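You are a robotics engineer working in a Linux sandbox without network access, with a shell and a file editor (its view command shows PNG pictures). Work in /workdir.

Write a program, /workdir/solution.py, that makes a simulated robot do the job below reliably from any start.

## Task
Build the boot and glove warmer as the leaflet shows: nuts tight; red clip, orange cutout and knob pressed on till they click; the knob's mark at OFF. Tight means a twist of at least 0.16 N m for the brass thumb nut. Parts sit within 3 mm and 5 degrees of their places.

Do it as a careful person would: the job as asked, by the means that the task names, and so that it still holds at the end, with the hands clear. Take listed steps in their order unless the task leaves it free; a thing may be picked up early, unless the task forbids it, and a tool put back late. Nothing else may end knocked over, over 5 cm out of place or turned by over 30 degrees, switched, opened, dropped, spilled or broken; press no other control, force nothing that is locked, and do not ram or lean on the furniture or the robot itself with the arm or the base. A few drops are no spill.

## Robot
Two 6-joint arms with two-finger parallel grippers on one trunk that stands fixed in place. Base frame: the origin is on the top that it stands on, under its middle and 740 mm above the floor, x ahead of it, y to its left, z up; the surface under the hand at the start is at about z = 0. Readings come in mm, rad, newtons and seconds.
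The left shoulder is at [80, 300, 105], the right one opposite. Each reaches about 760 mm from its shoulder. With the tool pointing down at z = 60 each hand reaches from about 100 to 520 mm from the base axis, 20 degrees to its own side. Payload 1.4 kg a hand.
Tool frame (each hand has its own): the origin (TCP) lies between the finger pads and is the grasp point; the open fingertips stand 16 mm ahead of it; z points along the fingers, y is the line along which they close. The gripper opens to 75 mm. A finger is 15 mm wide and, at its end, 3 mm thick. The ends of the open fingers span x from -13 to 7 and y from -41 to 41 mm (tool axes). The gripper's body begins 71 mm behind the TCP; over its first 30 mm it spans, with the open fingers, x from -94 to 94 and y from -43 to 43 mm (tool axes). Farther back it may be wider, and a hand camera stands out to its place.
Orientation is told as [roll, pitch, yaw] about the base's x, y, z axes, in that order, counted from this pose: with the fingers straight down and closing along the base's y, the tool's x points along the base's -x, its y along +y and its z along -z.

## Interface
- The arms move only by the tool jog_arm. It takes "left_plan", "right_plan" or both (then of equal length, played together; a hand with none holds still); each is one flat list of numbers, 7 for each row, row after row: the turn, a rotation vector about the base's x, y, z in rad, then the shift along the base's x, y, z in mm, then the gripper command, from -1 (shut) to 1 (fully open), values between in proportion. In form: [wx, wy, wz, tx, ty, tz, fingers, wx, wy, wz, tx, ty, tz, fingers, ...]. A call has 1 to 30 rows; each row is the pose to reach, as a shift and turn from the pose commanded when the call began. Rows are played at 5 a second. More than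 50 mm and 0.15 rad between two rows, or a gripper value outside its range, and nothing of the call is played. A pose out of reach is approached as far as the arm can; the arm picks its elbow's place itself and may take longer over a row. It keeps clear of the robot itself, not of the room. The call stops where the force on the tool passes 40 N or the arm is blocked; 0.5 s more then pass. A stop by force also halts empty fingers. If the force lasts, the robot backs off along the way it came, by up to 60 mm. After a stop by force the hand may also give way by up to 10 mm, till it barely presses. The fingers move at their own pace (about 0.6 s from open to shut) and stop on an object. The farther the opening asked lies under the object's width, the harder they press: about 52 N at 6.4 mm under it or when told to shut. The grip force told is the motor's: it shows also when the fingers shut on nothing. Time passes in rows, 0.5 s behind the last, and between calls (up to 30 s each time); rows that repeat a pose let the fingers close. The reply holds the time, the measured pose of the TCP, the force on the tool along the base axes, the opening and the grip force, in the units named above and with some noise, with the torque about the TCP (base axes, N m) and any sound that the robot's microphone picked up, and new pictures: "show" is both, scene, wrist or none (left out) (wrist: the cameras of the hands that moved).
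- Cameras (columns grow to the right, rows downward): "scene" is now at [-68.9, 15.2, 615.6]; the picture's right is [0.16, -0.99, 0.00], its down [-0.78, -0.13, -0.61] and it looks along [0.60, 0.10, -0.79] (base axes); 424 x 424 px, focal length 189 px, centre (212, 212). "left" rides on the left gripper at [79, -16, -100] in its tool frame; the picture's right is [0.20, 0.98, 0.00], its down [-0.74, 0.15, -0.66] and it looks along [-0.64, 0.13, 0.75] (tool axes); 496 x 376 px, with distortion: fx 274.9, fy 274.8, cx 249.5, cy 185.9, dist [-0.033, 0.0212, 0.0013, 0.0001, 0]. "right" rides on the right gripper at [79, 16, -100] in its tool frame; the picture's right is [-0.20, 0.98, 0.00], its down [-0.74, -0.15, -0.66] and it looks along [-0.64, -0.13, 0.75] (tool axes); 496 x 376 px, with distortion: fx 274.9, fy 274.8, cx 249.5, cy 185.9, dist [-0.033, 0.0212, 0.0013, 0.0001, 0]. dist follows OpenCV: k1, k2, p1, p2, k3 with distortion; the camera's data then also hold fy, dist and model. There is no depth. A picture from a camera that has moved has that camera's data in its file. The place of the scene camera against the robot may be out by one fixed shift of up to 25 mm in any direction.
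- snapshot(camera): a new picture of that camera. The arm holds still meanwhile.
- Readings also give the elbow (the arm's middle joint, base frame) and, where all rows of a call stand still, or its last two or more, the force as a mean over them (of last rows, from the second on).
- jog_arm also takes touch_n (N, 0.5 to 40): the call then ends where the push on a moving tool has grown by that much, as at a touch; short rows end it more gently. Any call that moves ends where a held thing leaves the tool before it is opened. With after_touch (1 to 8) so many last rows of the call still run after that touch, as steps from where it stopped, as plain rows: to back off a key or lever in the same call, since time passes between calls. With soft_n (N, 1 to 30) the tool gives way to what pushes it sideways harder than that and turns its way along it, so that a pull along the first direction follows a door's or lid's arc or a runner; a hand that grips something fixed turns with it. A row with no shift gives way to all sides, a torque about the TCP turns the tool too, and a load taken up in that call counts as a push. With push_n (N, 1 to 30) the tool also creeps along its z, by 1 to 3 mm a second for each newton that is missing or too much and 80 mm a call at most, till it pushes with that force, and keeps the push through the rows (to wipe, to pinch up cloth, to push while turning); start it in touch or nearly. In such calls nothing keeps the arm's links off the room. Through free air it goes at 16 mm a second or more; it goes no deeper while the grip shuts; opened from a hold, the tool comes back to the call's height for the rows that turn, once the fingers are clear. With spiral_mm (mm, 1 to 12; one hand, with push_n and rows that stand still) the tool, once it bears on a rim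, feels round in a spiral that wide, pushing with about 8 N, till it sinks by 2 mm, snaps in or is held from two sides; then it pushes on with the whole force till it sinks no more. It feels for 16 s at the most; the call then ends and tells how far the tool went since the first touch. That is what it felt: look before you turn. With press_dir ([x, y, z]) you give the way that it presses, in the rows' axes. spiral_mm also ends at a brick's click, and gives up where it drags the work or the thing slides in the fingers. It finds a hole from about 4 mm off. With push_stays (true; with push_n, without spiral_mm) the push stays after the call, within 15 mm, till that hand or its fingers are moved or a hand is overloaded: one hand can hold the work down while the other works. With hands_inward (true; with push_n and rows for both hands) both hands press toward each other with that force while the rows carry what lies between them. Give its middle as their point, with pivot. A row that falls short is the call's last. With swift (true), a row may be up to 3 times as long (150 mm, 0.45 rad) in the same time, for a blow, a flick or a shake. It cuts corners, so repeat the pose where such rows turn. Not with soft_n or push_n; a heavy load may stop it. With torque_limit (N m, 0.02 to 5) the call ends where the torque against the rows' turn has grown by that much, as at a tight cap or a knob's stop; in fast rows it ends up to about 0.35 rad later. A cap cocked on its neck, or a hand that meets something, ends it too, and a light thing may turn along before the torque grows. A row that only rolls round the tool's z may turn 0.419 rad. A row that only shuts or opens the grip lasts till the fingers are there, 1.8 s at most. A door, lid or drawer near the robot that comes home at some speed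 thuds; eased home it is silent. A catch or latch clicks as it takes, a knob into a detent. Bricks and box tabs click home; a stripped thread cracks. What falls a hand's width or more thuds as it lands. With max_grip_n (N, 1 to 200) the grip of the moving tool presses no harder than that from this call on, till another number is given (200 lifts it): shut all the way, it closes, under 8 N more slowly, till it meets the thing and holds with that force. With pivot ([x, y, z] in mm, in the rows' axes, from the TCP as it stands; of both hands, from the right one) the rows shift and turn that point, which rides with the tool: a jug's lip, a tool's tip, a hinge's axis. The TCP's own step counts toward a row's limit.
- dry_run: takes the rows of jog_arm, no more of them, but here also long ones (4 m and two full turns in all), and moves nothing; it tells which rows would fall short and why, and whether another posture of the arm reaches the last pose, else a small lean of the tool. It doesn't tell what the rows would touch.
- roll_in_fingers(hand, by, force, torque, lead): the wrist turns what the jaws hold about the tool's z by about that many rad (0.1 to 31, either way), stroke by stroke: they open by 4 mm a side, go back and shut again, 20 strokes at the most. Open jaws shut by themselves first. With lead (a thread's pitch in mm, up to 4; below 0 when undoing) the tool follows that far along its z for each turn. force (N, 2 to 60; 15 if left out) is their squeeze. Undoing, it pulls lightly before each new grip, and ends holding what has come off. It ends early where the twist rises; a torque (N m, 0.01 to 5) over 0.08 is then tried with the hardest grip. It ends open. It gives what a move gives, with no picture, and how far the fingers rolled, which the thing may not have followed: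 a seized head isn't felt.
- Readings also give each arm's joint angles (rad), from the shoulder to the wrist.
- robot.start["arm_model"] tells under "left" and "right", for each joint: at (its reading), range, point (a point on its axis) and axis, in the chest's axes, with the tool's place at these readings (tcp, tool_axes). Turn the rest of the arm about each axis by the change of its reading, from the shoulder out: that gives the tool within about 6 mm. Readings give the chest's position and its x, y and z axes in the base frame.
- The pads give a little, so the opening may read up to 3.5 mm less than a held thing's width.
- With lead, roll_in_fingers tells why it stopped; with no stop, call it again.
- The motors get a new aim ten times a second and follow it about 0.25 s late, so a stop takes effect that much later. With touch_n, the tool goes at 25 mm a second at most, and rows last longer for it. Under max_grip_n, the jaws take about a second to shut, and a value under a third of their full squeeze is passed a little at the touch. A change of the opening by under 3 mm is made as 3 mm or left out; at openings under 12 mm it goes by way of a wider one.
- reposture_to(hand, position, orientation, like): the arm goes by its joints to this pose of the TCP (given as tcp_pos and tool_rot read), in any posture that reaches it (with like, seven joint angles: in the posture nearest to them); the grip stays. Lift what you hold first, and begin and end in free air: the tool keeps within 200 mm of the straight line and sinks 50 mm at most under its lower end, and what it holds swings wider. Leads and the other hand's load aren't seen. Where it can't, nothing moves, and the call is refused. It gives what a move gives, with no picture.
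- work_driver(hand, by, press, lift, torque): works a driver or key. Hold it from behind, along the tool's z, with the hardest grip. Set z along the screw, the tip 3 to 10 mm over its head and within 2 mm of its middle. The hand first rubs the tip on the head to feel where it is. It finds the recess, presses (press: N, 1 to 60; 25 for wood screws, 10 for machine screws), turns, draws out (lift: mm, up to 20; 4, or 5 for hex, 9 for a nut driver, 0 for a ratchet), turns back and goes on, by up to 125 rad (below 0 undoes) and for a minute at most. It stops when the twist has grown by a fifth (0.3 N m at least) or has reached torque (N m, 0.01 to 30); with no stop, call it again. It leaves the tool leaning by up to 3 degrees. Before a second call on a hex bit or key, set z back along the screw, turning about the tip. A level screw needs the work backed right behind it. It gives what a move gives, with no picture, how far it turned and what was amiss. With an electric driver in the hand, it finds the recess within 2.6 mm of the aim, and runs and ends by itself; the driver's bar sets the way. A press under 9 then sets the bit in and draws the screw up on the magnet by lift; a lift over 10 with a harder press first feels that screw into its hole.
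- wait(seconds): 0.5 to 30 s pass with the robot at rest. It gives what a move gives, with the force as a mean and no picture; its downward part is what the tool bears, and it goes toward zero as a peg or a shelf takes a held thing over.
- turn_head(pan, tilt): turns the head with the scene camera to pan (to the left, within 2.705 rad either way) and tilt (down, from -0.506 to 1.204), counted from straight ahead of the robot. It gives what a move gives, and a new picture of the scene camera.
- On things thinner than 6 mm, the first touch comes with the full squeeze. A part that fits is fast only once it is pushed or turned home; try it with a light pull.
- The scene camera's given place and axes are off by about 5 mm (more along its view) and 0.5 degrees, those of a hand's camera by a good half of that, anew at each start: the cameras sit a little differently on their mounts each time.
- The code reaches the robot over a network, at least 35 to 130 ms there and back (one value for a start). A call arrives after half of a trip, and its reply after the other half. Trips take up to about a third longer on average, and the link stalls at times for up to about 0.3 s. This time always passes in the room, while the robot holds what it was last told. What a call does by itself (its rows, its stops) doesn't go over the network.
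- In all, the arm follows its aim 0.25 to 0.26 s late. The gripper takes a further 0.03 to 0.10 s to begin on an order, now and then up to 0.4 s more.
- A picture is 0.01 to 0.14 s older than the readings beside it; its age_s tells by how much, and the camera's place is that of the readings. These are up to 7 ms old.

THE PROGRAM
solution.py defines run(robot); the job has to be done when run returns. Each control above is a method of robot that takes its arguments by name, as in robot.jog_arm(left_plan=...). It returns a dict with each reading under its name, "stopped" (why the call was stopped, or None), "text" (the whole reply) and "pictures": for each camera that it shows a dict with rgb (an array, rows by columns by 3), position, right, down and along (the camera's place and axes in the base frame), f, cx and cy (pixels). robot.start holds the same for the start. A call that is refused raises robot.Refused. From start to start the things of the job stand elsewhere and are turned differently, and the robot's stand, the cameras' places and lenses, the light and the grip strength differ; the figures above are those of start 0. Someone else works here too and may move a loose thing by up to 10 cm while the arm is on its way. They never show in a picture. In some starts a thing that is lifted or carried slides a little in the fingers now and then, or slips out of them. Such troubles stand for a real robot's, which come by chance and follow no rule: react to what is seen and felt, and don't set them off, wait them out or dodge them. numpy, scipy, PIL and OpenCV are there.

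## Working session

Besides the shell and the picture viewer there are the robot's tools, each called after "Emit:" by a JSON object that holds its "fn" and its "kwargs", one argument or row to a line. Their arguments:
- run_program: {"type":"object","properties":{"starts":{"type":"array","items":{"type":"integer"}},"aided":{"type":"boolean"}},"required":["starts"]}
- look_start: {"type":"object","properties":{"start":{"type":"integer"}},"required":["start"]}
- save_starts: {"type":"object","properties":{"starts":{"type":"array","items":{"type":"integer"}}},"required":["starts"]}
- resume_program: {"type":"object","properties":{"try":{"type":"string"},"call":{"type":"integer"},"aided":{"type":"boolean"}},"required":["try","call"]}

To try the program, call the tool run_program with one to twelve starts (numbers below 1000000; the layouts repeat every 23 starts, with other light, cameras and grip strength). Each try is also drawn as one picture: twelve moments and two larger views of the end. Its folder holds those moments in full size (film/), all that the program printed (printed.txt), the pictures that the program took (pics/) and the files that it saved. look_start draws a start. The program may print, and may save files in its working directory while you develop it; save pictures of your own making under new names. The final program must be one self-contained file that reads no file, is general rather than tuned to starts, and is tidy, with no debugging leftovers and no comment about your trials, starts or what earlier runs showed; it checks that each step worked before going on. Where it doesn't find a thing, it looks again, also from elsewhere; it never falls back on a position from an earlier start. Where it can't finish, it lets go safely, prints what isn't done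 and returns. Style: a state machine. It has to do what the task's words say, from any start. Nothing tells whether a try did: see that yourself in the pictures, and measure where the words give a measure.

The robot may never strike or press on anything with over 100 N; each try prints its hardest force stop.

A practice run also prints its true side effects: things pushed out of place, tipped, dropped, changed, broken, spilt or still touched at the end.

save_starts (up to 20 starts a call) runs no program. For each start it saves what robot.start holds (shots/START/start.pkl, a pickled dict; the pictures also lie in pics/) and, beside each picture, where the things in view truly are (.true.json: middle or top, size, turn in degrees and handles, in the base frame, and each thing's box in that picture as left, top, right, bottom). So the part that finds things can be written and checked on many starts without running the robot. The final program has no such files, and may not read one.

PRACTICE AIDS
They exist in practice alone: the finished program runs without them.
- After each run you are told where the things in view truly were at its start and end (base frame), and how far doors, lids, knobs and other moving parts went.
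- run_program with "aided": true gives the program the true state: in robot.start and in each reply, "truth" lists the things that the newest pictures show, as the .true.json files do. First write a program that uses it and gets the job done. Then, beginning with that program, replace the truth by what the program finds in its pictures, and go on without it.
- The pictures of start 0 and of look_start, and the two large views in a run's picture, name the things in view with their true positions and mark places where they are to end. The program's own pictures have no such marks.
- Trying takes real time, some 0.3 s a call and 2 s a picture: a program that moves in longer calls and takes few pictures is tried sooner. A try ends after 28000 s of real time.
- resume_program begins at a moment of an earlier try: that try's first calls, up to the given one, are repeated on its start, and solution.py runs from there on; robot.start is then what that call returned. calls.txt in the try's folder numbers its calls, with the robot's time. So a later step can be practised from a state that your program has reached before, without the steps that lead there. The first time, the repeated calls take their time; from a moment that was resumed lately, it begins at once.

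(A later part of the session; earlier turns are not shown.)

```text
truly, at the end (base frame, mm): white fan wheel middle [461.0, -383.0, 20.0], turned -33.0 degrees; copper heater block middle [455.0, -475.0, 26.0], turned -90.0 degrees; green dust filter middle [385.0, -637.0, 23.0], turned -92.0 degrees; black charcoal filter middle [455.0, -585.0, 29.0], turned -90.0 degrees; black warmer deck middle [210.0, 74.0, 22.0], turned 160.0 degrees; long air pipe middle [436.0, 330.0, 15.0], turned 177.0 degrees; blue boot nozzle middle [392.0, 135.0, 32.0], turned -2.0 degrees; short air pipe middle [519.0, 218.0, 45.0], turned -161.0 degrees; yellow glove nozzle middle [285.0, -485.0, 32.0], turned -90.0 degrees; long air pipe middle [486.0, 167.0, 81.0], turned -82.0 degrees; blue boot nozzle middle [405.0, 3.0, 32.0], turned 95.0 degrees; short air pipe middle [476.0, -146.0, 51.0], turned 160.0 degrees; yellow glove nozzle middle [285.0, -565.0, 32.0], turned -90.0 degrees; orange thermal cutout middle [455.0, -553.0, 14.0], turned 130.0 degrees; brass thumb nut middle [485.0, -630.0, 11.0], turned -147.0 degrees; brass thumb nut middle [351.0, -573.0, 14.0], turned 117.0 degrees
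clock: 1.3
left_tcp_pos: [398.0, 294.8, 115.0]
left_tool_rot: [-0.011, 0.009, 0.004]
left_force: [-1.0, 0.5, 0.7]
left_moment: [0.0, 0.0, 0.0]
left_gripper_width: 75.0
left_gripper_force: 0.1
left_joint angles: [0.009, 0.438, 0.0, 1.33, 1.382, 1.56, 0.012]
left_elbow: [192.1, 298.9, 344.1]
right_tcp_pos: [190.3, -629.9, 117.4]
right_tool_rot: [-0.013, -0.002, -0.007]
right_force: [-0.9, 0.5, 0.3]
right_moment: [0.01, 0.01, -0.04]
right_gripper_width: 75.0
right_gripper_force: 0.1
right_joint angles: [-1.084, 0.382, 0.0, 1.398, 1.349, 1.574, -1.077]
right_elbow: [116.1, -405.2, 350.1]
chest position: [-0.1, -0.0, 105.1]
chest axes: [[1.0, 0.0, 0.0], [0.0, 1.0, 0.0], [0.0, 0.0, 1.0]]
head pan, tilt: [-0.188, 0.96]
left 52.8 85.4
left 37.7 56.5
left 17.1 42.8
left 12.4 32.3
left 13.7 20.9
left 5.4 16.7
left 5.1 12.9
left 3.8 9.8
left 3.2 7.4
left 1.9 6.0
right 54.5 74.6
right 27.8 52.8
right 18.6 38.5
right 9.1 31.6
right 12.5 21.8
right 6.0 17.2
right 4.0 14.0
right 3.1 11.7
right 1.9 10.1
left 0.65 1766 [-226.94  171.8   372.22]
left 0.67 1447 [ 14.61 304.84 406.69]
left 0.64 1619 [-263.12  118.43  337.75]
left 0.66 1308 [-206.35   16.22  365.96]
left 0.81 108 [164.6  463.44 340.37]
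left 0.82 81 [-47.73 386.54 377.01]
left 0.61 662 [-291.5   380.2   289.55]
left 0.73 126 [-118.61  565.48  363.81]
left 0.67 428 [-181.59  272.08  459.06]
left 0.92 62 [-65.19 376.22 342.78]
left 0.65 80 [-60.54 491.15 348.27]
left 0.68 197 [-120.92  295.46  348.22]
left 0.52 48 [ 80.75 551.18 334.61]
left 0.81 533 [-65.38 140.61 372.8 ]
right 0.78 1381 [  14.55 -162.6   386.53]
right 0.67 1380 [-108.55 -284.08  284.95]
right 0.71 1008 [-101.83  -96.39  312.38]
right 0.7 1371 [-213.56   84.61  312.22]
right 0.75 67 [  20.07 -207.2   325.26]
right 0.87 59 [-132.48 -286.54  291.76]
right 0.84 146 [-216.34 -440.94  327.2 ]
right 0.97 75 [-162.61 -256.66  368.86]
right 0.93 83 [ 161.13 -180.36  383.83]
right 0.79 305 [ -47.56 -140.01  331.31]
right 0.77 120 [ -86.7  -282.83  332.83]
right 0.78 43 [-246.17 -247.93  288.77]
right 0.74 157 [ -80.51 -278.78  389.38]
[   0.    347.21 -195.19] 131.83053636550903 120.67599773406982
[[-3.9, 1.2, -4.5, -0.6, 31.4, 30.0], [0.0, 1.0, 1.0, 4.8, 8.7, 0.0], [3.3, 0.2, 0.0, 0.4, 1.0, 0.8], [2.3, 1.0, -0.8, 0.6, 2.5, -3.4], [2.0, -14.6, -0.0, 0.9, -2.0, 0.6]]
[[3.4, -4.8, -3.6, -16.9, -0.2, 41.6], [0.0, 0.9, 1.0, 4.4, 9.0, -0.0], [2.9, 0.1, 0.1, 0.4, 0.9, 0.7], [4.2, 2.4, 0.2, 0.3, 1.9, -1.6], [0.1, -7.3, 0.0, -0.5, 0.2, -0.2]]

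start 5: the program ran to its end; ended at 144 s after 70 calls; force stops 0; side effects: none; picture: runs/010_start5/film.png
truly, at the start (base frame, mm): white fan wheel middle [450.0, -11.0, 20.0], turned -127.0 degrees; copper heater block middle [455.0, -75.0, 26.0], turned -90.0 degrees; green dust filter middle [496.0, -149.0, 29.0], turned 124.0 degrees; black charcoal filter middle [474.0, -216.0, 29.0], turned 106.0 degrees; black warmer deck middle [239.0, 502.0, 22.0], turned 67.0 degrees; long air pipe middle [574.0, 699.0, 15.0], turned 133.0 degrees; blue boot nozzle middle [515.0, 493.0, 29.0], turned 97.0 degrees; yellow glove nozzle middle [285.0, -85.0, 32.0], turned -90.0 degrees; long air pipe middle [444.0, 441.0, 81.0], turned 119.0 degrees; blue boot nozzle middle [472.0, 208.0, 32.0], turned 30.0 degrees; short air pipe middle [397.0, 381.0, 51.0], turned 133.0 degrees; yellow glove nozzle middle [230.0, -190.0, 32.0], turned 82.0 degrees; brass thumb nut middle [375.0, -110.0, 14.0], turned -90.0 degrees; brass thumb nut middle [406.0, -205.0, 14.0], turned -153.0 degrees; white timer knob middle [296.0, -154.0, 16.0], turned 8.0 degrees; grey warmer case middle [320.0, 205.0, 47.0], turned -90.0 degrees
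truly, at the end (base frame, mm): white fan wheel middle [450.0, -11.0, 20.0], turned -127.0 degrees; copper heater block middle [455.0, -75.0, 26.0], turned -90.0 degrees; green dust filter middle [496.0, -149.0, 29.0], turned 124.0 degrees; black charcoal filter middle [474.0, -216.0, 29.0], turned 106.0 degrees; black warmer deck middle [239.0, 502.0, 22.0], turned 67.0 degrees; long air pipe middle [574.0, 699.0, 15.0], turned 133.0 degrees; blue boot nozzle middle [515.0, 493.0, 29.0], turned 97.0 degrees; short air pipe middle [426.0, 686.0, 13.0], turned -1.0 degrees; yellow glove nozzle middle [285.0, -85.0, 32.0], turned -90.0 degrees; long air pipe middle [444.0, 441.0, 81.0], turned 119.0 degrees; blue boot nozzle middle [472.0, 208.0, 32.0], turned 30.0 degrees; short air pipe middle [397.0, 381.0, 51.0], turned 133.0 degrees; yellow glove nozzle middle [230.0, -190.0, 32.0], turned 82.0 degrees; brass thumb nut middle [375.0, -110.0, 14.0], turned -90.0 degrees; brass thumb nut middle [406.0, -205.0, 14.0], turned -153.0 degrees; white timer knob middle [296.0, -154.0, 16.0], turned 8.0 degrees
clock: 1.2
left_tcp_pos: [244.7, 491.4, 114.6]
left_tool_rot: [0.0, 0.005, 0.004]
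left_force: [-0.4, 0.3, -0.1]
left_moment: [-0.03, 0.05, 0.02]
left_gripper_width: 75.0
left_gripper_force: 0.0
left_joint angles: [-0.695, 0.105, 0.0, 1.758, 1.285, 1.574, -0.691]
left_elbow: [97.1, 330.0, 368.0]
right_tcp_pos: [398.9, -294.4, 121.1]
right_tool_rot: [0.009, 0.019, -0.002]
right_force: [0.1, -0.5, -0.2]
right_moment: [-0.04, 0.0, 0.02]
right_gripper_width: 75.0
right_gripper_force: 0.1
right_joint angles: [0.01, 0.454, 0.0, 1.285, 1.422, 1.56, 0.012]
right_elbow: [196.0, -299.0, 342.0]
chest position: [0.2, 0.0, 105.0]
chest axes: [[1.0, 0.0, 0.0], [0.0, 1.0, 0.0], [0.0, 0.0, 1.0]]
head pan, tilt: [0.435, 0.97]
left 59.6 133.9
left 32.8 108.6
left 32.5 85.5
left 17.4 71.2
left 18.7 56.7
left 13.7 46.6
left 12.4 37.3
left 7.3 31.7
left 5.8 27.2
left 4.8 23.5
left 6.3 18.7
left 4.4 15.3
right 34.5 40.9
right 18.6 26.5
right 12.9 16.8
right 7.0 11.5
right 3.8 8.7
right 3.2 6.3
right 1.8 4.9
left 0.75 1221 [-55.25  -8.13 360.71]
left 0.7 1266 [-66.5  139.69 378.45]
left 0.71 1615 [-176.42 -145.89  348.47]
left 0.69 1367 [-287.01 -116.96  317.26]
left 0.8 196 [165.38 156.16 324.08]
left 0.79 45 [-52.91 281.81 355.38]
left 0.63 143 [-122.91  332.04  334.93]
left 0.51 116 [-167.06  122.89  303.38]
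left 0.78 850 [-120.38 -125.52  348.76]
left 0.86 56 [  5.84 387.76 326.16]
left 0.77 604 [-136.87   30.84  339.22]
left 0.41 52 [-209.81  318.54  349.83]
left 0.64 352 [-179.96  313.52  338.45]
left 0.92 47 [ -46.57 -224.77  337.91]
left 0.7 788 [-152.65 -103.64  377.72]
left 0.94 87 [ 62.77 132.71 372.19]
right 0.78 1314 [  44.78 -209.17  348.54]
right 0.71 1645 [-249.78 -180.62  316.47]
right 0.75 1385 [-235.61   14.37  336.1 ]
right 0.79 1460 [ -38.48 -216.75  329.71]
right 0.0 0 [   7.15 -424.14  358.22]
right 0.8 101 [-229.66 -648.94  315.06]
right 0.74 100 [ -68.49 -498.95  363.08]
right 0.78 73 [ -76.67 -347.37  339.28]
right 0.8 75 [ -42.35 -490.96  339.02]
right 0.89 75 [  12.8  -371.45  345.52]
right 0.82 71 [ -78.46 -358.64  358.34]
[  0.   344.71 203.18] 129.19198179244995 117.21885371208191
[[-1.8, 3.3, -0.8, -35.8, 3.0, 18.9], [0.0, 0.7, 1.0, 3.3, 9.0, -0.0], [2.4, 0.2, 0.0, 0.5, 0.9, 0.9], [-4.5, 2.2, -0.4, 1.6, -0.4, -0.8], [0.2, -15.1, -0.0, -6.4, -1.1, 1.0]]
[[-6.9, 2.8, 3.8, 19.5, 26.6, 36.7], [0.0, 0.8, 1.0, 5.0, 8.2, 0.0], [3.0, 0.2, -0.0, 0.6, 0.9, 0.8], [-2.3, 3.9, 2.6, -0.5, 0.5, 1.2], [-4.3, -13.8, -0.0, 6.4, -0.5, -1.8]]

start 6: the program ran to its end; ended at 154 s after 72 calls; force stops 0; side effects: none; picture: runs/010_start6/film.png
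truly, at the start (base frame, mm): white fan wheel middle [445.0, 5.0, 20.0], turned -90.0 degrees; copper heater block middle [461.0, -134.0, 26.0], turned 133.0 degrees; green dust filter middle [304.0, -260.0, 6.0], turned -93.0 degrees; black charcoal filter middle [516.0, -222.0, 23.0], turned 155.0 degrees; black warmer deck middle [220.0, 508.0, 22.0], turned -131.0 degrees; long air pipe middle [517.0, 529.0, 75.0], turned -79.0 degrees; short air pipe middle [519.0, 474.0, 45.0], turned 121.0 degrees; yellow glove nozzle middle [285.0, -85.0, 32.0], turned -90.0 degrees; long air pipe middle [597.0, 593.0, 15.0], turned 89.0 degrees; blue boot nozzle middle [400.0, 435.0, 32.0], turned -90.0 degrees; short air pipe middle [468.0, 235.0, 51.0], turned -28.0 degrees; yellow glove nozzle middle [213.0, -167.0, 32.0], turned -160.0 degrees; brass thumb nut middle [386.0, -235.0, 8.0], turned 103.0 degrees; brass thumb nut middle [441.0, -197.0, 14.0], turned -118.0 degrees; white timer knob middle [285.0, 5.0, 16.0], turned -90.0 degrees; grey warmer case middle [320.0, 205.0, 47.0], turned -90.0 degrees
truly, at the end (base frame, mm): white fan wheel middle [445.0, 5.0, 20.0], turned -90.0 degrees; copper heater block middle [461.0, -134.0, 26.0], turned 133.0 degrees; green dust filter middle [304.0, -260.0, 6.0], turned -93.0 degrees; black charcoal filter middle [516.0, -222.0, 23.0], turned 155.0 degrees; black warmer deck middle [220.0, 508.0, 22.0], turned -131.0 degrees; long air pipe middle [517.0, 529.0, 75.0], turned -79.0 degrees; blue boot nozzle middle [414.0, 645.0, 29.0], turned 82.0 degrees; short air pipe middle [519.0, 474.0, 45.0], turned 121.0 degrees; yellow glove nozzle middle [285.0, -85.0, 32.0], turned -90.0 degrees; long air pipe middle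 [597.0, 593.0, 15.0], turned 89.0 degrees; blue boot nozzle middle [400.0, 435.0, 32.0], turned -90.0 degrees; short air pipe middle [468.0, 235.0, 51.0], turned -28.0 degrees; yellow glove nozzle middle [213.0, -167.0, 32.0], turned -160.0 degrees; red fan clip middle [492.0, 182.0, 12.0], turned -91.0 degrees; orange thermal cutout middle [411.0, -58.0, 14.0], turned 147.0 degrees; brass thumb nut middle [386.0, -235.0, 8.0], turned 103.0 degrees
clock: 1.3
left_tcp_pos: [239.3, 495.1, 106.4]
left_tool_rot: [-0.003, 0.005, 0.003]
left_force: [0.4, 0.7, -0.1]
left_moment: [-0.01, -0.02, 0.01]
left_gripper_width: 75.0
left_gripper_force: 0.1
left_joint angles: [-0.719, 0.101, 0.0, 1.794, 1.251, 1.571, -0.714]
left_elbow: [95.1, 331.0, 368.1]
right_tcp_pos: [400.2, -294.9, 120.2]
right_tool_rot: [0.01, 0.014, -0.005]
right_force: [-0.1, -0.2, -0.4]
right_moment: [0.01, -0.04, 0.02]
right_gripper_width: 75.0
right_gripper_force: 0.1
right_joint angles: [0.009, 0.454, 0.0, 1.288, 1.414, 1.56, 0.012]
right_elbow: [196.1, -299.0, 341.9]
chest position: [-0.1, 0.1, 105.1]
chest axes: [[1.0, 0.0, 0.0], [0.0, 1.0, 0.0], [0.0, 0.0, 1.0]]
head pan, tilt: [0.419, 0.838]
left 61.3 142.1
left 35.1 113.2
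left 25.0 95.2
left 17.4 82.8
left 15.4 70.5
left 12.5 60.9
left 21.2 45.6
left 8.1 39.1
left 10.1 31.7
left 6.4 26.8
left 5.4 22.7
left 4.6 18.8
right 38.9 35.7
right 16.6 22.9
right 9.3 15.8
right 6.5 11.0
right 3.2 8.6
right 3.3 6.3
right 2.0 4.8
left 0.79 1214 [-44.52 -10.3  363.18]
left 0.77 1257 [-65.03 145.29 374.49]
left 0.78 1587 [-168.41 -148.54  347.07]
left 0.75 1457 [-282.58 -118.04  317.32]
left 0.81 71 [ 78.23 310.12 357.21]
left 0.45 54 [ 58.94 200.54 410.55]
left 0.67 214 [-109.59  334.97  340.13]
left 0.99 78 [  69.97 -219.19  344.84]
left 0.89 68 [-72.97 432.3  269.16]
left 0.53 93 [-232.58  357.48  352.6 ]
left 0.82 629 [-215.66 -115.54  336.04]
left 0.91 49 [  7.48 123.46 268.32]
left 0.8 1001 [-127.2  -117.22  355.53]
left 0.81 149 [ 56.79 204.19 358.52]
left 0.27 30 [-38.51 226.32 307.73]
left 0.81 941 [-137.92 -219.69  375.41]
right 0.79 1434 [  88.56 -213.22  350.77]
right 0.77 1616 [-205.16 -128.42  378.36]
right 0.79 1746 [-194.52 -179.62  326.76]
right 0.79 1660 [-148.87  -70.9   403.87]
right 0.72 71 [   8.26 -562.38  366.14]
right 0.79 179 [-243.55 -331.17  339.98]
right 0.9 84 [ -30.16 -576.52  326.22]
right 0.81 105 [ 149.29 -496.94  346.88]
right 0.78 26 [ -76.47 -471.82  373.02]
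right 0.0 0 [-150.22 -320.92  331.93]
right 0.83 30 [  -1.8  -380.94  299.52]
[ -0.01 334.96 201.31] 138.6747829914093 128.32828855514526
[[-5.3, 6.9, -1.6, 3.9, -11.4, 38.8], [0.0, 0.8, 1.0, 4.2, 8.7, 0.0], [2.8, 0.2, -0.1, 0.5, 0.6, 0.6], [-2.3, 2.5, 2.8, -1.7, -3.4, -2.4], [0.9, -16.0, -0.0, -6.2, 0.8, -0.1]]
[[-2.7, -0.5, 7.2, 74.6, -17.3, 63.1], [0.0, 0.8, 1.0, 5.3, 8.2, -0.0], [2.8, 0.3, -0.1, 0.7, 0.7, 0.6], [0.8, 0.6, -2.2, 0.3, -0.9, -0.7], [-2.2, -22.0, -0.0, 8.7, 1.5, -3.1]]

start 7: the program ran to its end; ended at 151 s after 68 calls; force stops 0; side effects: none; picture: runs/010_start7/film.png
truly, at the start (base frame, mm): white fan wheel middle [445.0, 5.0, 20.0], turned -90.0 degrees; copper heater block middle [494.0, -60.0, 26.0], turned 71.0 degrees; green dust filter middle [524.0, -136.0, 6.0], turned 64.0 degrees; black charcoal filter middle [409.0, -203.0, 29.0], turned 153.0 degrees; black warmer deck middle [201.0, 503.0, 22.0], turned -103.0 degrees; long air pipe middle [415.0, 727.0, 16.0], turned -180.0 degrees; short air pipe middle [421.0, 452.0, 51.0], turned -78.0 degrees; yellow glove nozzle middle [285.0, -85.0, 32.0], turned -90.0 degrees; long air pipe middle [588.0, 562.0, 16.0], turned 89.0 degrees; blue boot nozzle middle [391.0, 392.0, 32.0], turned -87.0 degrees; short air pipe middle [486.0, 169.0, 51.0], turned -174.0 degrees; yellow glove nozzle middle [285.0, -165.0, 32.0], turned -90.0 degrees; red fan clip middle [476.0, 109.0, 12.0], turned -153.0 degrees; orange thermal cutout middle [505.0, -240.0, 8.0], turned -157.0 degrees; brass thumb nut middle [428.0, -136.0, 14.0], turned 101.0 degrees; brass thumb nut middle [356.0, -245.0, 8.0], turned 173.0 degrees
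truly, at the end (base frame, mm): white fan wheel middle [445.0, 5.0, 20.0], turned -90.0 degrees; copper heater block middle [494.0, -60.0, 26.0], turned 71.0 degrees; green dust filter middle [524.0, -136.0, 6.0], turned 64.0 degrees; black charcoal filter middle [409.0, -203.0, 29.0], turned 153.0 degrees; black warmer deck middle [201.0, 503.0, 22.0], turned -103.0 degrees; long air pipe middle [415.0, 727.0, 16.0], turned -180.0 degrees; blue boot nozzle middle [350.0, 512.0, 32.0], turned -25.0 degrees; short air pipe middle [421.0, 452.0, 51.0], turned -78.0 degrees; yellow glove nozzle middle [285.0, -85.0, 32.0], turned -90.0 degrees; long air pipe middle [588.0, 562.0, 16.0], turned 89.0 degrees; blue boot nozzle middle [391.0, 392.0, 32.0], turned -87.0 degrees; short air pipe middle [486.0, 169.0, 51.0], turned -174.0 degrees; yellow glove nozzle middle [285.0, -165.0, 32.0], turned -90.0 degrees; orange thermal cutout middle [505.0, -240.0, 8.0], turned -157.0 degrees; brass thumb nut middle [428.0, -136.0, 14.0], turned 101.0 degrees; brass thumb nut middle [356.0, -245.0, 8.0], turned 173.0 degrees
clock: 1.3
left_tcp_pos: [396.4, 295.0, 114.8]
left_tool_rot: [-0.009, 0.014, 0.002]
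left_force: [0.0, 0.2, -0.2]
left_moment: [0.0, 0.01, -0.03]
left_gripper_width: 74.9
left_gripper_force: 0.0
left_joint angles: [0.009, 0.438, 0.0, 1.332, 1.386, 1.562, 0.012]
left_elbow: [191.9, 299.1, 344.0]
right_tcp_pos: [398.7, -294.9, 120.4]
right_tool_rot: [0.009, 0.021, -0.004]
right_force: [0.8, -0.3, -0.5]
right_moment: [0.01, -0.01, 0.03]
right_gripper_width: 74.9
right_gripper_force: 0.0
right_joint angles: [0.009, 0.456, 0.0, 1.286, 1.421, 1.56, 0.012]
right_elbow: [196.0, -299.1, 342.0]
chest position: [0.1, -0.2, 105.0]
chest axes: [[1.0, 0.0, 0.0], [0.0, 1.0, 0.0], [0.0, 0.0, 1.0]]
head pan, tilt: [0.422, 0.777]
left 61.6 140.9
left 38.7 110.5
left 21.8 94.8
left 18.7 80.3
left 13.4 69.6
left 12.0 60.8
left 11.1 52.2
left 10.0 43.8
left 8.8 36.8
left 9.7 29.4
left 5.0 24.9
left 4.4 21.5
right 21.3 28.0
right 12.6 18.6
right 6.0 13.4
right 4.5 9.9
right 3.2 7.4
right 2.3 5.6
left 0.75 1214 [-62.1  -11.52 358.88]
left 0.73 1261 [-63.56 134.82 384.71]
left 0.73 1619 [-183.82 -148.69  347.43]
left 0.74 1368 [-201.21  245.45  365.64]
left 0.92 71 [ 76.93 308.29 365.69]
left 0.67 62 [ 67.12 173.98 318.77]
left 0.57 120 [-122.62  325.57  336.53]
left 0.68 221 [  5.5  -93.74 397.67]
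left 0.94 72 [-77.57 440.11 287.85]
left 0.74 407 [-318.34  -38.71  316.38]
left 0.77 1356 [-76.36 -77.08 394.8 ]
left 0.66 106 [-265.22  192.94  277.26]
left 0.51 106 [-311.28  381.72  314.98]
left 0.96 81 [ 43.71 198.07 361.69]
left 0.74 992 [-186.04  -76.54  471.11]
left 0.3 49 [-109.15  272.96  381.66]
right 0.74 1447 [-228.21 -122.55  309.79]
right 0.72 1762 [-210.24 -223.42  343.06]
right 0.76 1381 [-238.11  -17.97  341.85]
right 0.78 1446 [ -12.02 -278.97  317.19]
right 0.69 539 [-115.39 -608.09  321.56]
right 0.79 55 [-176.99 -398.46  308.09]
right 0.92 67 [-115.75 -369.46  434.6 ]
right 0.99 4 [  -1.73 -376.46  298.95]
right 0.76 93 [-231.09 -281.12  285.9 ]
right 0.72 129 [  83.24 -538.82  357.98]
[ -0.   347.27 205.2 ] 132.9706039428711 122.16139602661133
[[-1.5, 3.8, -1.5, -28.6, 1.6, -34.2], [0.0, 0.8, 1.0, 4.0, 8.9, -0.0], [2.5, 0.2, 0.0, 0.3, 0.9, 0.6], [-3.7, 2.9, 2.4, 1.5, -0.5, -2.5], [0.8, -16.6, -0.0, -2.5, -0.6, 0.8]]
[[-2.2, -5.8, -1.4, -0.7, 5.0, -24.8], [0.0, 0.8, 0.9, 3.9, 9.3, -0.0], [2.6, 0.3, 0.0, 0.5, 1.1, 0.8], [-4.8, -2.1, -0.6, -0.4, -1.6, -1.7], [-3.6, -8.8, -0.0, 2.2, -1.3, 0.2]]

start 8: the program ran to its end; ended at 136 s after 65 calls; force stops 0; side effects: none; picture: runs/010_start8/film.png
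truly, at the start (base frame, mm): white fan wheel middle [445.0, 5.0, 20.0], turned -90.0 degrees; copper heater block middle [460.0, -117.0, 26.0], turned 6.0 degrees; green dust filter middle [343.0, -253.0, 9.0], turned 90.0 degrees; black charcoal filter middle [537.0, -73.0, 8.0], turned -12.0 degrees; black warmer deck middle [212.0, 543.0, 22.0], turned -129.0 degrees; long air pipe middle [599.0, 621.0, 15.0], turned -88.0 degrees; blue boot nozzle middle [514.0, 518.0, 30.0], turned -114.0 degrees; short air pipe middle [398.0, 441.0, 51.0], turned -135.0 degrees; yellow glove nozzle middle [285.0, -85.0, 32.0], turned -90.0 degrees; blue boot nozzle middle [466.0, 154.0, 32.0], turned -145.0 degrees; short air pipe middle [479.0, 220.0, 51.0], turned 136.0 degrees; yellow glove nozzle middle [297.0, -191.0, 32.0], turned -52.0 degrees; orange thermal cutout middle [518.0, -217.0, 8.0], turned 80.0 degrees; brass thumb nut middle [375.0, -110.0, 14.0], turned -90.0 degrees; brass thumb nut middle [451.0, -241.0, 8.0], turned 160.0 degrees; white timer knob middle [285.0, 5.0, 16.0], turned -90.0 degrees
truly, at the end (base frame, mm): white fan wheel middle [445.0, 5.0, 20.0], turned -90.0 degrees; copper heater block middle [460.0, -117.0, 26.0], turned 6.0 degrees; green dust filter middle [343.0, -253.0, 9.0], turned 90.0 degrees; black charcoal filter middle [537.0, -73.0, 8.0], turned -12.0 degrees; black warmer deck middle [212.0, 543.0, 22.0], turned -129.0 degrees; long air pipe middle [599.0, 621.0, 15.0], turned -88.0 degrees; blue boot nozzle middle [514.0, 518.0, 30.0], turned -114.0 degrees; short air pipe middle [398.0, 441.0, 51.0], turned -135.0 degrees; yellow glove nozzle middle [285.0, -85.0, 32.0], turned -90.0 degrees; long air pipe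 middle [438.0, 653.0, 75.0], turned -72.0 degrees; blue boot nozzle middle [466.0, 154.0, 32.0], turned -145.0 degrees; short air pipe middle [479.0, 220.0, 51.0], turned 136.0 degrees; yellow glove nozzle middle [297.0, -191.0, 32.0], turned -52.0 degrees; orange thermal cutout middle [518.0, -217.0, 8.0], turned 80.0 degrees; brass thumb nut middle [375.0, -110.0, 14.0], turned -90.0 degrees; brass thumb nut middle [451.0, -241.0, 8.0], turned 160.0 degrees
clock: 1.2
left_tcp_pos: [397.3, 294.1, 114.8]
left_tool_rot: [-0.011, 0.012, 0.0]
left_force: [0.3, 0.3, -0.3]
left_moment: [-0.01, -0.01, -0.02]
left_gripper_width: 74.9
left_gripper_force: 0.1
left_joint angles: [0.01, 0.438, 0.0, 1.332, 1.384, 1.56, 0.009]
left_elbow: [192.0, 298.9, 343.8]
right_tcp_pos: [400.5, -294.7, 120.0]
right_tool_rot: [0.01, 0.012, -0.002]
right_force: [-0.1, 0.8, -0.1]
right_moment: [0.03, 0.03, 0.01]
right_gripper_width: 74.9
right_gripper_force: 0.0
right_joint angles: [0.009, 0.454, 0.0, 1.288, 1.412, 1.56, 0.01]
right_elbow: [195.9, -298.9, 341.9]
chest position: [-0.2, 0.2, 105.1]
chest axes: [[1.0, 0.0, 0.0], [0.0, 1.0, 0.0], [0.0, 0.0, 1.0]]
head pan, tilt: [0.291, 1.002]
left 57.9 139.2
left 36.0 111.6
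left 32.1 88.8
left 19.7 73.3
left 14.6 62.0
left 12.7 52.4
left 16.4 40.7
left 6.8 35.4
left 5.9 31.2
left 6.7 26.1
left 4.3 22.7
left 4.4 19.4
right 26.2 27.9
right 12.2 18.7
right 6.4 14.1
right 3.5 11.5
right 2.3 9.7
left 0.8 1180 [-43.51  -8.77 356.94]
left 0.76 1260 [-65.84 139.04 372.12]
left 0.75 1585 [-167.28 -142.86  341.21]
left 0.72 1428 [-277.2  -117.96  314.83]
left 0.77 248 [169.9  159.11 314.75]
left 0.63 51 [-41.42 278.88 353.68]
left 0.66 256 [-115.05  335.71  331.39]
left 0.91 249 [  38.25 -176.4   425.54]
left 0.93 64 [-70.21 428.99 277.85]
left 0.35 79 [-228.03  356.09  350.16]
left 0.81 598 [-213.93 -116.85  329.68]
left 0.79 107 [-37.57 252.16 347.72]
left 0.8 460 [128.84 -67.07 363.8 ]
left 0.2 35 [-57.08 233.64 299.09]
left 0.71 729 [-258.58 -282.86  347.43]
left 0.77 150 [159.54 136.55 344.86]
right 0.8 1406 [  78.05 -224.74  353.52]
right 0.79 1579 [-207.35 -120.26  387.04]
right 0.81 1287 [-122.29  -18.64  385.65]
right 0.77 1255 [ -51.6  -220.94  281.09]
right 0.92 93 [  -7.02 -566.17  367.05]
right 0.81 69 [-100.63 -284.56  315.89]
right 0.95 22 [  22.81 -424.1   353.47]
right 0.85 127 [ 153.91 -508.05  347.45]
right 0.77 81 [-206.62 -420.17  318.68]
[ -0.   335.76 203.55] 120.18017077445984 110.17856121063232
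[[-4.4, 9.1, 0.2, 4.5, -0.1, 47.5], [0.0, 0.8, 1.0, 4.9, 8.1, -0.0], [2.3, 0.2, -0.1, 0.3, 0.8, 0.8], [-4.1, 2.7, 1.2, -0.7, 0.0, 2.6], [1.3, -21.9, -0.0, -4.8, 1.5, -1.5]]
[[0.6, 1.8, 0.1, 55.7, -22.7, -22.0], [0.0, 0.7, 1.0, 4.8, 9.2, -0.0], [2.6, 0.4, 0.0, 0.5, 1.2, 0.8], [-5.2, 1.4, -0.1, 2.1, 1.5, -2.1], [-4.5, -18.4, 0.0, 4.1, -0.1, -1.5]]

start 9: the program ran to its end; ended at 124 s after 62 calls; force stops 0; side effects: none; picture: runs/010_start9/film.png
truly, at the start (base frame, mm): white fan wheel middle [407.0, -128.0, 20.0], turned -117.0 degrees; copper heater block middle [441.0, -392.0, 23.0], turned 177.0 degrees; green dust filter middle [423.0, -264.0, 29.0], turned 92.0 degrees; black charcoal filter middle [349.0, -340.0, 29.0], turned 8.0 degrees; black warmer deck middle [225.0, 345.0, 22.0], turned -90.0 degrees; long air pipe middle [400.0, 478.0, 81.0], turned -60.0 degrees; blue boot nozzle middle [369.0, 346.0, 32.0], turned -101.0 degrees; short air pipe middle [349.0, 290.0, 51.0], turned 156.0 degrees; yellow glove nozzle middle [235.0, -235.0, 32.0], turned -90.0 degrees; long air pipe middle [438.0, 356.0, 81.0], turned 34.0 degrees; blue boot nozzle middle [417.0, 193.0, 32.0], turned 173.0 degrees; short air pipe middle [405.0, 126.0, 51.0], turned -92.0 degrees; yellow glove nozzle middle [235.0, -315.0, 32.0], turned -90.0 degrees; orange thermal cutout middle [380.0, -393.0, 8.0], turned 27.0 degrees; brass thumb nut middle [325.0, -260.0, 14.0], turned -90.0 degrees; brass thumb nut middle [298.0, -394.0, 8.0], turned -39.0 degrees
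truly, at the end (base frame, mm): white fan wheel middle [407.0, -128.0, 20.0], turned -117.0 degrees; copper heater block middle [441.0, -392.0, 23.0], turned 177.0 degrees; green dust filter middle [423.0, -264.0, 29.0], turned 92.0 degrees; black charcoal filter middle [349.0, -340.0, 29.0], turned 8.0 degrees; black warmer deck middle [225.0, 345.0, 22.0], turned -90.0 degrees; long air pipe middle [400.0, 478.0, 81.0], turned -60.0 degrees; blue boot nozzle middle [369.0, 346.0, 32.0], turned -101.0 degrees; short air pipe middle [349.0, 290.0, 51.0], turned 156.0 degrees; yellow glove nozzle middle [235.0, -235.0, 32.0], turned -90.0 degrees; long air pipe middle [438.0, 356.0, 81.0], turned 34.0 degrees; blue boot nozzle middle [417.0, 193.0, 32.0], turned 173.0 degrees; short air pipe middle [405.0, 126.0, 51.0], turned -92.0 degrees; yellow glove nozzle middle [235.0, -315.0, 32.0], turned -90.0 degrees; red fan clip middle [320.0, -135.0, 12.0], turned -90.0 degrees; brass thumb nut middle [325.0, -260.0, 14.0], turned -90.0 degrees; brass thumb nut middle [298.0, -394.0, 8.0], turned -39.0 degrees
clock: 1.3
left_tcp_pos: [389.0, 220.3, 125.6]
left_tool_rot: [-0.01, 0.009, -0.002]
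left_force: [-0.6, 0.1, 0.1]
left_moment: [0.01, 0.0, -0.01]
left_gripper_width: 75.0
left_gripper_force: 0.1
left_joint angles: [0.206, 0.436, 0.0, 1.292, 1.421, 1.559, 0.204]
left_elbow: [188.9, 272.9, 343.9]
right_tcp_pos: [398.8, -294.8, 120.8]
right_tool_rot: [0.01, 0.021, -0.003]
right_force: [-0.5, 0.1, -0.9]
right_moment: [-0.01, 0.0, 0.01]
right_gripper_width: 75.0
right_gripper_force: 0.0
right_joint angles: [0.009, 0.456, 0.0, 1.285, 1.422, 1.56, 0.012]
right_elbow: [196.0, -299.0, 341.9]
chest position: [-0.0, 0.1, 104.8]
chest axes: [[1.0, 0.0, 0.0], [0.0, 1.0, 0.0], [0.0, 0.0, 1.0]]
head pan, tilt: [0.101, 0.93]
left 56.2 104.8
left 37.3 74.4
left 22.0 57.4
left 18.7 43.7
left 13.6 33.6
left 5.4 29.6
left 7.3 24.2
left 7.1 19.0
left 2.8 16.9
right 35.4 67.1
right 30.9 43.5
right 19.1 28.2
right 6.8 22.8
right 4.1 19.5
right 3.9 16.5
right 3.7 13.9
right 2.7 11.6
left 0.79 1574 [-173.16   68.43  350.25]
left 0.75 1482 [-285.27   48.11  349.27]
left 0.78 1379 [-55.14 234.76 303.37]
left 0.76 1378 [-185.65  108.6   295.98]
left 0.8 72 [ -6.1  421.75 417.5 ]
left 0.69 120 [-41.01 287.89 436.35]
left 0.79 92 [156.16 194.   389.08]
left 0.99 53 [ -8.62 276.63 316.27]
left 0.78 496 [ -3.14  75.72 324.33]
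left 0.89 187 [-16.23 126.39 329.76]
left 0.76 121 [-289.86  487.8   321.26]
left 0.82 1369 [  8.32 173.44 315.56]
left 0.76 1185 [-278.8    54.75  394.06]
right 0.73 1329 [-15.19 -83.1  379.43]
right 0.76 1226 [-121.8   133.39  345.85]
right 0.82 839 [-30.12 -77.82 401.03]
right 0.7 1715 [-189.31 -201.92  329.6 ]
right 0.92 59 [  22.29 -365.11  483.61]
right 0.89 53 [ -13.12 -313.04  371.59]
right 0.77 45 [ -51.8  -426.28  413.36]
right 0.91 88 [  82.75 -443.21  411.2 ]
right 0.81 54 [-184.31 -616.62  360.09]
right 0.7 1247 [ -75.33 -375.4   297.36]
right 0.66 46 [-223.46 -495.17  334.88]
right 0.69 1097 [-98.16 -89.72 433.66]
[  0.   292.98  54.25] 113.73205280303955 103.85568380355835
[[-7.7, -1.4, 1.3, 1.9, 37.2, -7.1], [0.0, 0.9, 1.0, 3.9, 8.3, -0.0], [2.6, 0.2, 0.1, 0.4, 1.0, 0.9], [1.1, 1.1, -0.9, 2.1, -0.6, 1.4], [-1.4, -10.1, -0.0, -0.1, -3.8, -0.8]]
[[4.7, 1.4, -4.7, 10.5, -12.4, 26.6], [0.0, 0.6, 0.9, 4.3, 9.4, 0.0], [2.9, 0.3, -0.1, 0.3, 1.0, 0.6], [2.0, 1.6, -1.4, 1.5, -0.3, -5.4], [-3.8, -9.7, 0.0, 1.6, 0.2, 0.3]]

start 10: the program ran to its end; ended at 146 s after 67 calls; force stops 0; side effects: none; picture: runs/010_start10/film.png
truly, at the start (base frame, mm): white fan wheel middle [445.0, 5.0, 20.0], turned -90.0 degrees; copper heater block middle [476.0, -71.0, 26.0], turned 119.0 degrees; green dust filter middle [384.0, -150.0, 29.0], turned -88.0 degrees; black charcoal filter middle [448.0, -216.0, 29.0], turned 143.0 degrees; black warmer deck middle [275.0, 495.0, 22.0], turned -90.0 degrees; long air pipe middle [601.0, 586.0, 15.0], turned 89.0 degrees; blue boot nozzle middle [424.0, 563.0, 32.0], turned -75.0 degrees; yellow glove nozzle middle [204.0, -178.0, 32.0], turned 145.0 degrees; long air pipe middle [597.0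, 505.0, 15.0], turned 88.0 degrees; blue boot nozzle middle [400.0, 435.0, 32.0], turned -90.0 degrees; short air pipe middle [484.0, 128.0, 51.0], turned 94.0 degrees; yellow glove nozzle middle [274.0, -184.0, 32.0], turned 168.0 degrees; orange thermal cutout middle [420.0, -84.0, 14.0], turned -61.0 degrees; brass thumb nut middle [327.0, -240.0, 8.0], turned 40.0 degrees; brass thumb nut middle [385.0, -244.0, 8.0], turned 146.0 degrees; white timer knob middle [285.0, 5.0, 16.0], turned -90.0 degrees
truly, at the end (base frame, mm): white fan wheel middle [445.0, 5.0, 20.0], turned -90.0 degrees; copper heater block middle [476.0, -71.0, 26.0], turned 119.0 degrees; green dust filter middle [384.0, -150.0, 29.0], turned -88.0 degrees; black charcoal filter middle [448.0, -216.0, 29.0], turned 143.0 degrees; black warmer deck middle [275.0, 495.0, 22.0], turned -90.0 degrees; long air pipe middle [601.0, 586.0, 15.0], turned 89.0 degrees; blue boot nozzle middle [424.0, 563.0, 32.0], turned -75.0 degrees; short air pipe middle [467.0, 653.0, 45.0], turned -98.0 degrees; yellow glove nozzle middle [204.0, -178.0, 32.0], turned 145.0 degrees; long air pipe middle [597.0, 505.0, 15.0], turned 88.0 degrees; blue boot nozzle middle [400.0, 435.0, 32.0], turned -90.0 degrees; short air pipe middle [484.0, 128.0, 51.0], turned 94.0 degrees; yellow glove nozzle middle [274.0, -184.0, 32.0], turned 168.0 degrees; orange thermal cutout middle [420.0, -84.0, 14.0], turned -61.0 degrees; brass thumb nut middle [327.0, -240.0, 8.0], turned 40.0 degrees; brass thumb nut middle [385.0, -244.0, 8.0], turned 146.0 degrees
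clock: 1.3
left_tcp_pos: [255.7, 479.9, 114.5]
left_tool_rot: [-0.007, 0.005, 0.004]
left_force: [-0.7, -0.3, 0.4]
left_moment: [-0.02, -0.01, 0.01]
left_gripper_width: 75.1
left_gripper_force: 0.1
left_joint angles: [-0.646, 0.113, 0.0, 1.747, 1.29, 1.569, -0.642]
left_elbow: [99.9, 330.0, 367.1]
right_tcp_pos: [398.8, -295.4, 120.8]
right_tool_rot: [0.012, 0.021, 0.019]
right_force: [-0.8, 0.6, -0.1]
right_moment: [-0.01, 0.0, -0.01]
right_gripper_width: 75.1
right_gripper_force: 0.0
right_joint angles: [0.009, 0.456, 0.0, 1.285, 1.422, 1.559, -0.009]
right_elbow: [195.9, -299.2, 342.2]
chest position: [-0.1, -0.1, 105.1]
chest axes: [[1.0, 0.0, 0.0], [0.0, 1.0, 0.0], [0.0, 0.0, 1.0]]
head pan, tilt: [0.37, 1.019]
left 60.3 133.7
left 36.6 105.5
left 31.6 83.0
left 15.0 71.7
left 18.0 58.1
left 9.2 50.7
left 10.7 42.1
left 7.8 36.4
left 7.1 30.9
left 6.6 25.6
left 5.5 21.0
left 3.9 17.8
right 23.5 31.8
right 17.6 18.7
right 7.6 12.9
right 5.6 8.8
right 3.1 6.5
right 2.0 4.9
left 0.81 1194 [-46.38 -10.67 358.38]
left 0.78 1296 [-58.33 144.28 373.84]
left 0.75 1602 [-170.24 -142.85  341.94]
left 0.72 1436 [-276.51 -110.25  316.18]
left 0.88 237 [171.34 153.49 312.4 ]
left 0.99 52 [-41.24 274.56 348.02]
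left 0.79 224 [-107.65  324.95  334.68]
left 0.8 54 [-232.75  344.16  339.03]
left 0.74 536 [-143.1  -142.51  362.35]
left 0.78 349 [-158.25   28.91  295.31]
left 0.94 136 [-59.2  170.67 341.41]
left 0.83 307 [ 108.13 -106.51  362.02]
left 0.99 22 [ 60.14 235.85 332.45]
left 0.85 627 [ -86.37 -269.71  403.77]
left 0.99 73 [-68.98  86.87 386.51]
left 0.77 77 [-226.91  166.9   260.58]
right 0.78 1600 [-160.31 -108.94  360.61]
right 0.74 1632 [-224.3  -141.68  311.87]
right 0.79 1305 [  44.37 -227.85  353.6 ]
right 0.77 1276 [ -40.55 -183.88  302.24]
right 0.72 146 [ -99.17 -581.46  377.88]
right 0.85 45 [  45.54 -341.71  332.22]
right 0.65 1783 [-325.03 -376.81  393.4 ]
right 0.8 64 [ -61.62 -420.86  357.4 ]
right 0.86 111 [ -43.14 -439.51  337.8 ]
right 0.71 213 [-323.39 -297.63  279.38]
[  0.   339.27 207.01] 127.11659789085388 116.66748785972595
[[5.5, -5.2, -2.2, 19.0, -12.8, -3.9], [0.0, 0.7, 1.0, 3.8, 8.5, -0.0], [2.3, 0.2, -0.0, 0.5, 0.9, 0.6], [-4.1, 0.1, 1.1, -0.7, -1.6, -0.3], [-1.1, -5.5, 0.0, -0.5, 1.9, -1.9]]
[[-5.7, -4.0, -3.2, 23.3, 18.8, -73.5], [0.0, 0.7, 1.0, 4.8, 8.5, -0.0], [2.8, 0.4, -0.1, 0.4, 1.0, 0.7], [2.4, -3.0, 0.7, -0.6, -0.1, 0.4], [-6.3, -9.4, -0.0, 0.0, -2.2, -0.5]]

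start 11: the program ran to its end; ended at 146 s after 69 calls; force stops 0; side effects: none; picture: runs/010_start11/film.png
truly, at the start (base frame, mm): white fan wheel middle [445.0, 5.0, 20.0], turned -90.0 degrees; copper heater block middle [455.0, -75.0, 26.0], turned -90.0 degrees; green dust filter middle [446.0, -256.0, 6.0], turned 92.0 degrees; black charcoal filter middle [381.0, -260.0, 8.0], turned 119.0 degrees; black warmer deck middle [224.0, 533.0, 22.0], turned 113.0 degrees; long air pipe middle [440.0, 577.0, 81.0], turned 78.0 degrees; blue boot nozzle middle [529.0, 472.0, 26.0], turned 172.0 degrees; short air pipe middle [463.0, 493.0, 51.0], turned 95.0 degrees; yellow glove nozzle middle [285.0, -85.0, 32.0], turned -90.0 degrees; long air pipe middle [410.0, 507.0, 81.0], turned 1.0 degrees; blue boot nozzle middle [472.0, 383.0, 32.0], turned 77.0 degrees; short air pipe middle [466.0, 184.0, 51.0], turned 7.0 degrees; yellow glove nozzle middle [285.0, -165.0, 32.0], turned -90.0 degrees; orange thermal cutout middle [357.0, -167.0, 14.0], turned 156.0 degrees; brass thumb nut middle [469.0, -176.0, 14.0], turned 98.0 degrees; brass thumb nut middle [519.0, -177.0, 8.0], turned 65.0 degrees
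truly, at the end (base frame, mm): white fan wheel middle [445.0, 5.0, 20.0], turned -90.0 degrees; copper heater block middle [455.0, -75.0, 26.0], turned -90.0 degrees; green dust filter middle [446.0, -256.0, 6.0], turned 92.0 degrees; black charcoal filter middle [381.0, -260.0, 8.0], turned 119.0 degrees; black warmer deck middle [224.0, 533.0, 22.0], turned 113.0 degrees; long air pipe middle [440.0, 577.0, 81.0], turned 78.0 degrees; blue boot nozzle middle [529.0, 472.0, 26.0], turned 172.0 degrees; short air pipe middle [463.0, 493.0, 51.0], turned 95.0 degrees; yellow glove nozzle middle [285.0, -85.0, 32.0], turned -90.0 degrees; long air pipe middle [410.0, 507.0, 81.0], turned 1.0 degrees; blue boot nozzle middle [472.0, 383.0, 32.0], turned 77.0 degrees; short air pipe middle [466.0, 184.0, 51.0], turned 7.0 degrees; yellow glove nozzle middle [285.0, -165.0, 32.0], turned -90.0 degrees; red fan clip middle [483.0, 97.0, 12.0], turned 108.0 degrees; orange thermal cutout middle [357.0, -167.0, 14.0], turned 156.0 degrees; brass thumb nut middle [469.0, -176.0, 14.0], turned 98.0 degrees
clock: 1.3
left_tcp_pos: [236.1, 497.6, 119.4]
left_tool_rot: [0.0, 0.009, 0.003]
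left_force: [0.0, 1.0, -0.7]
left_moment: [0.0, 0.01, -0.02]
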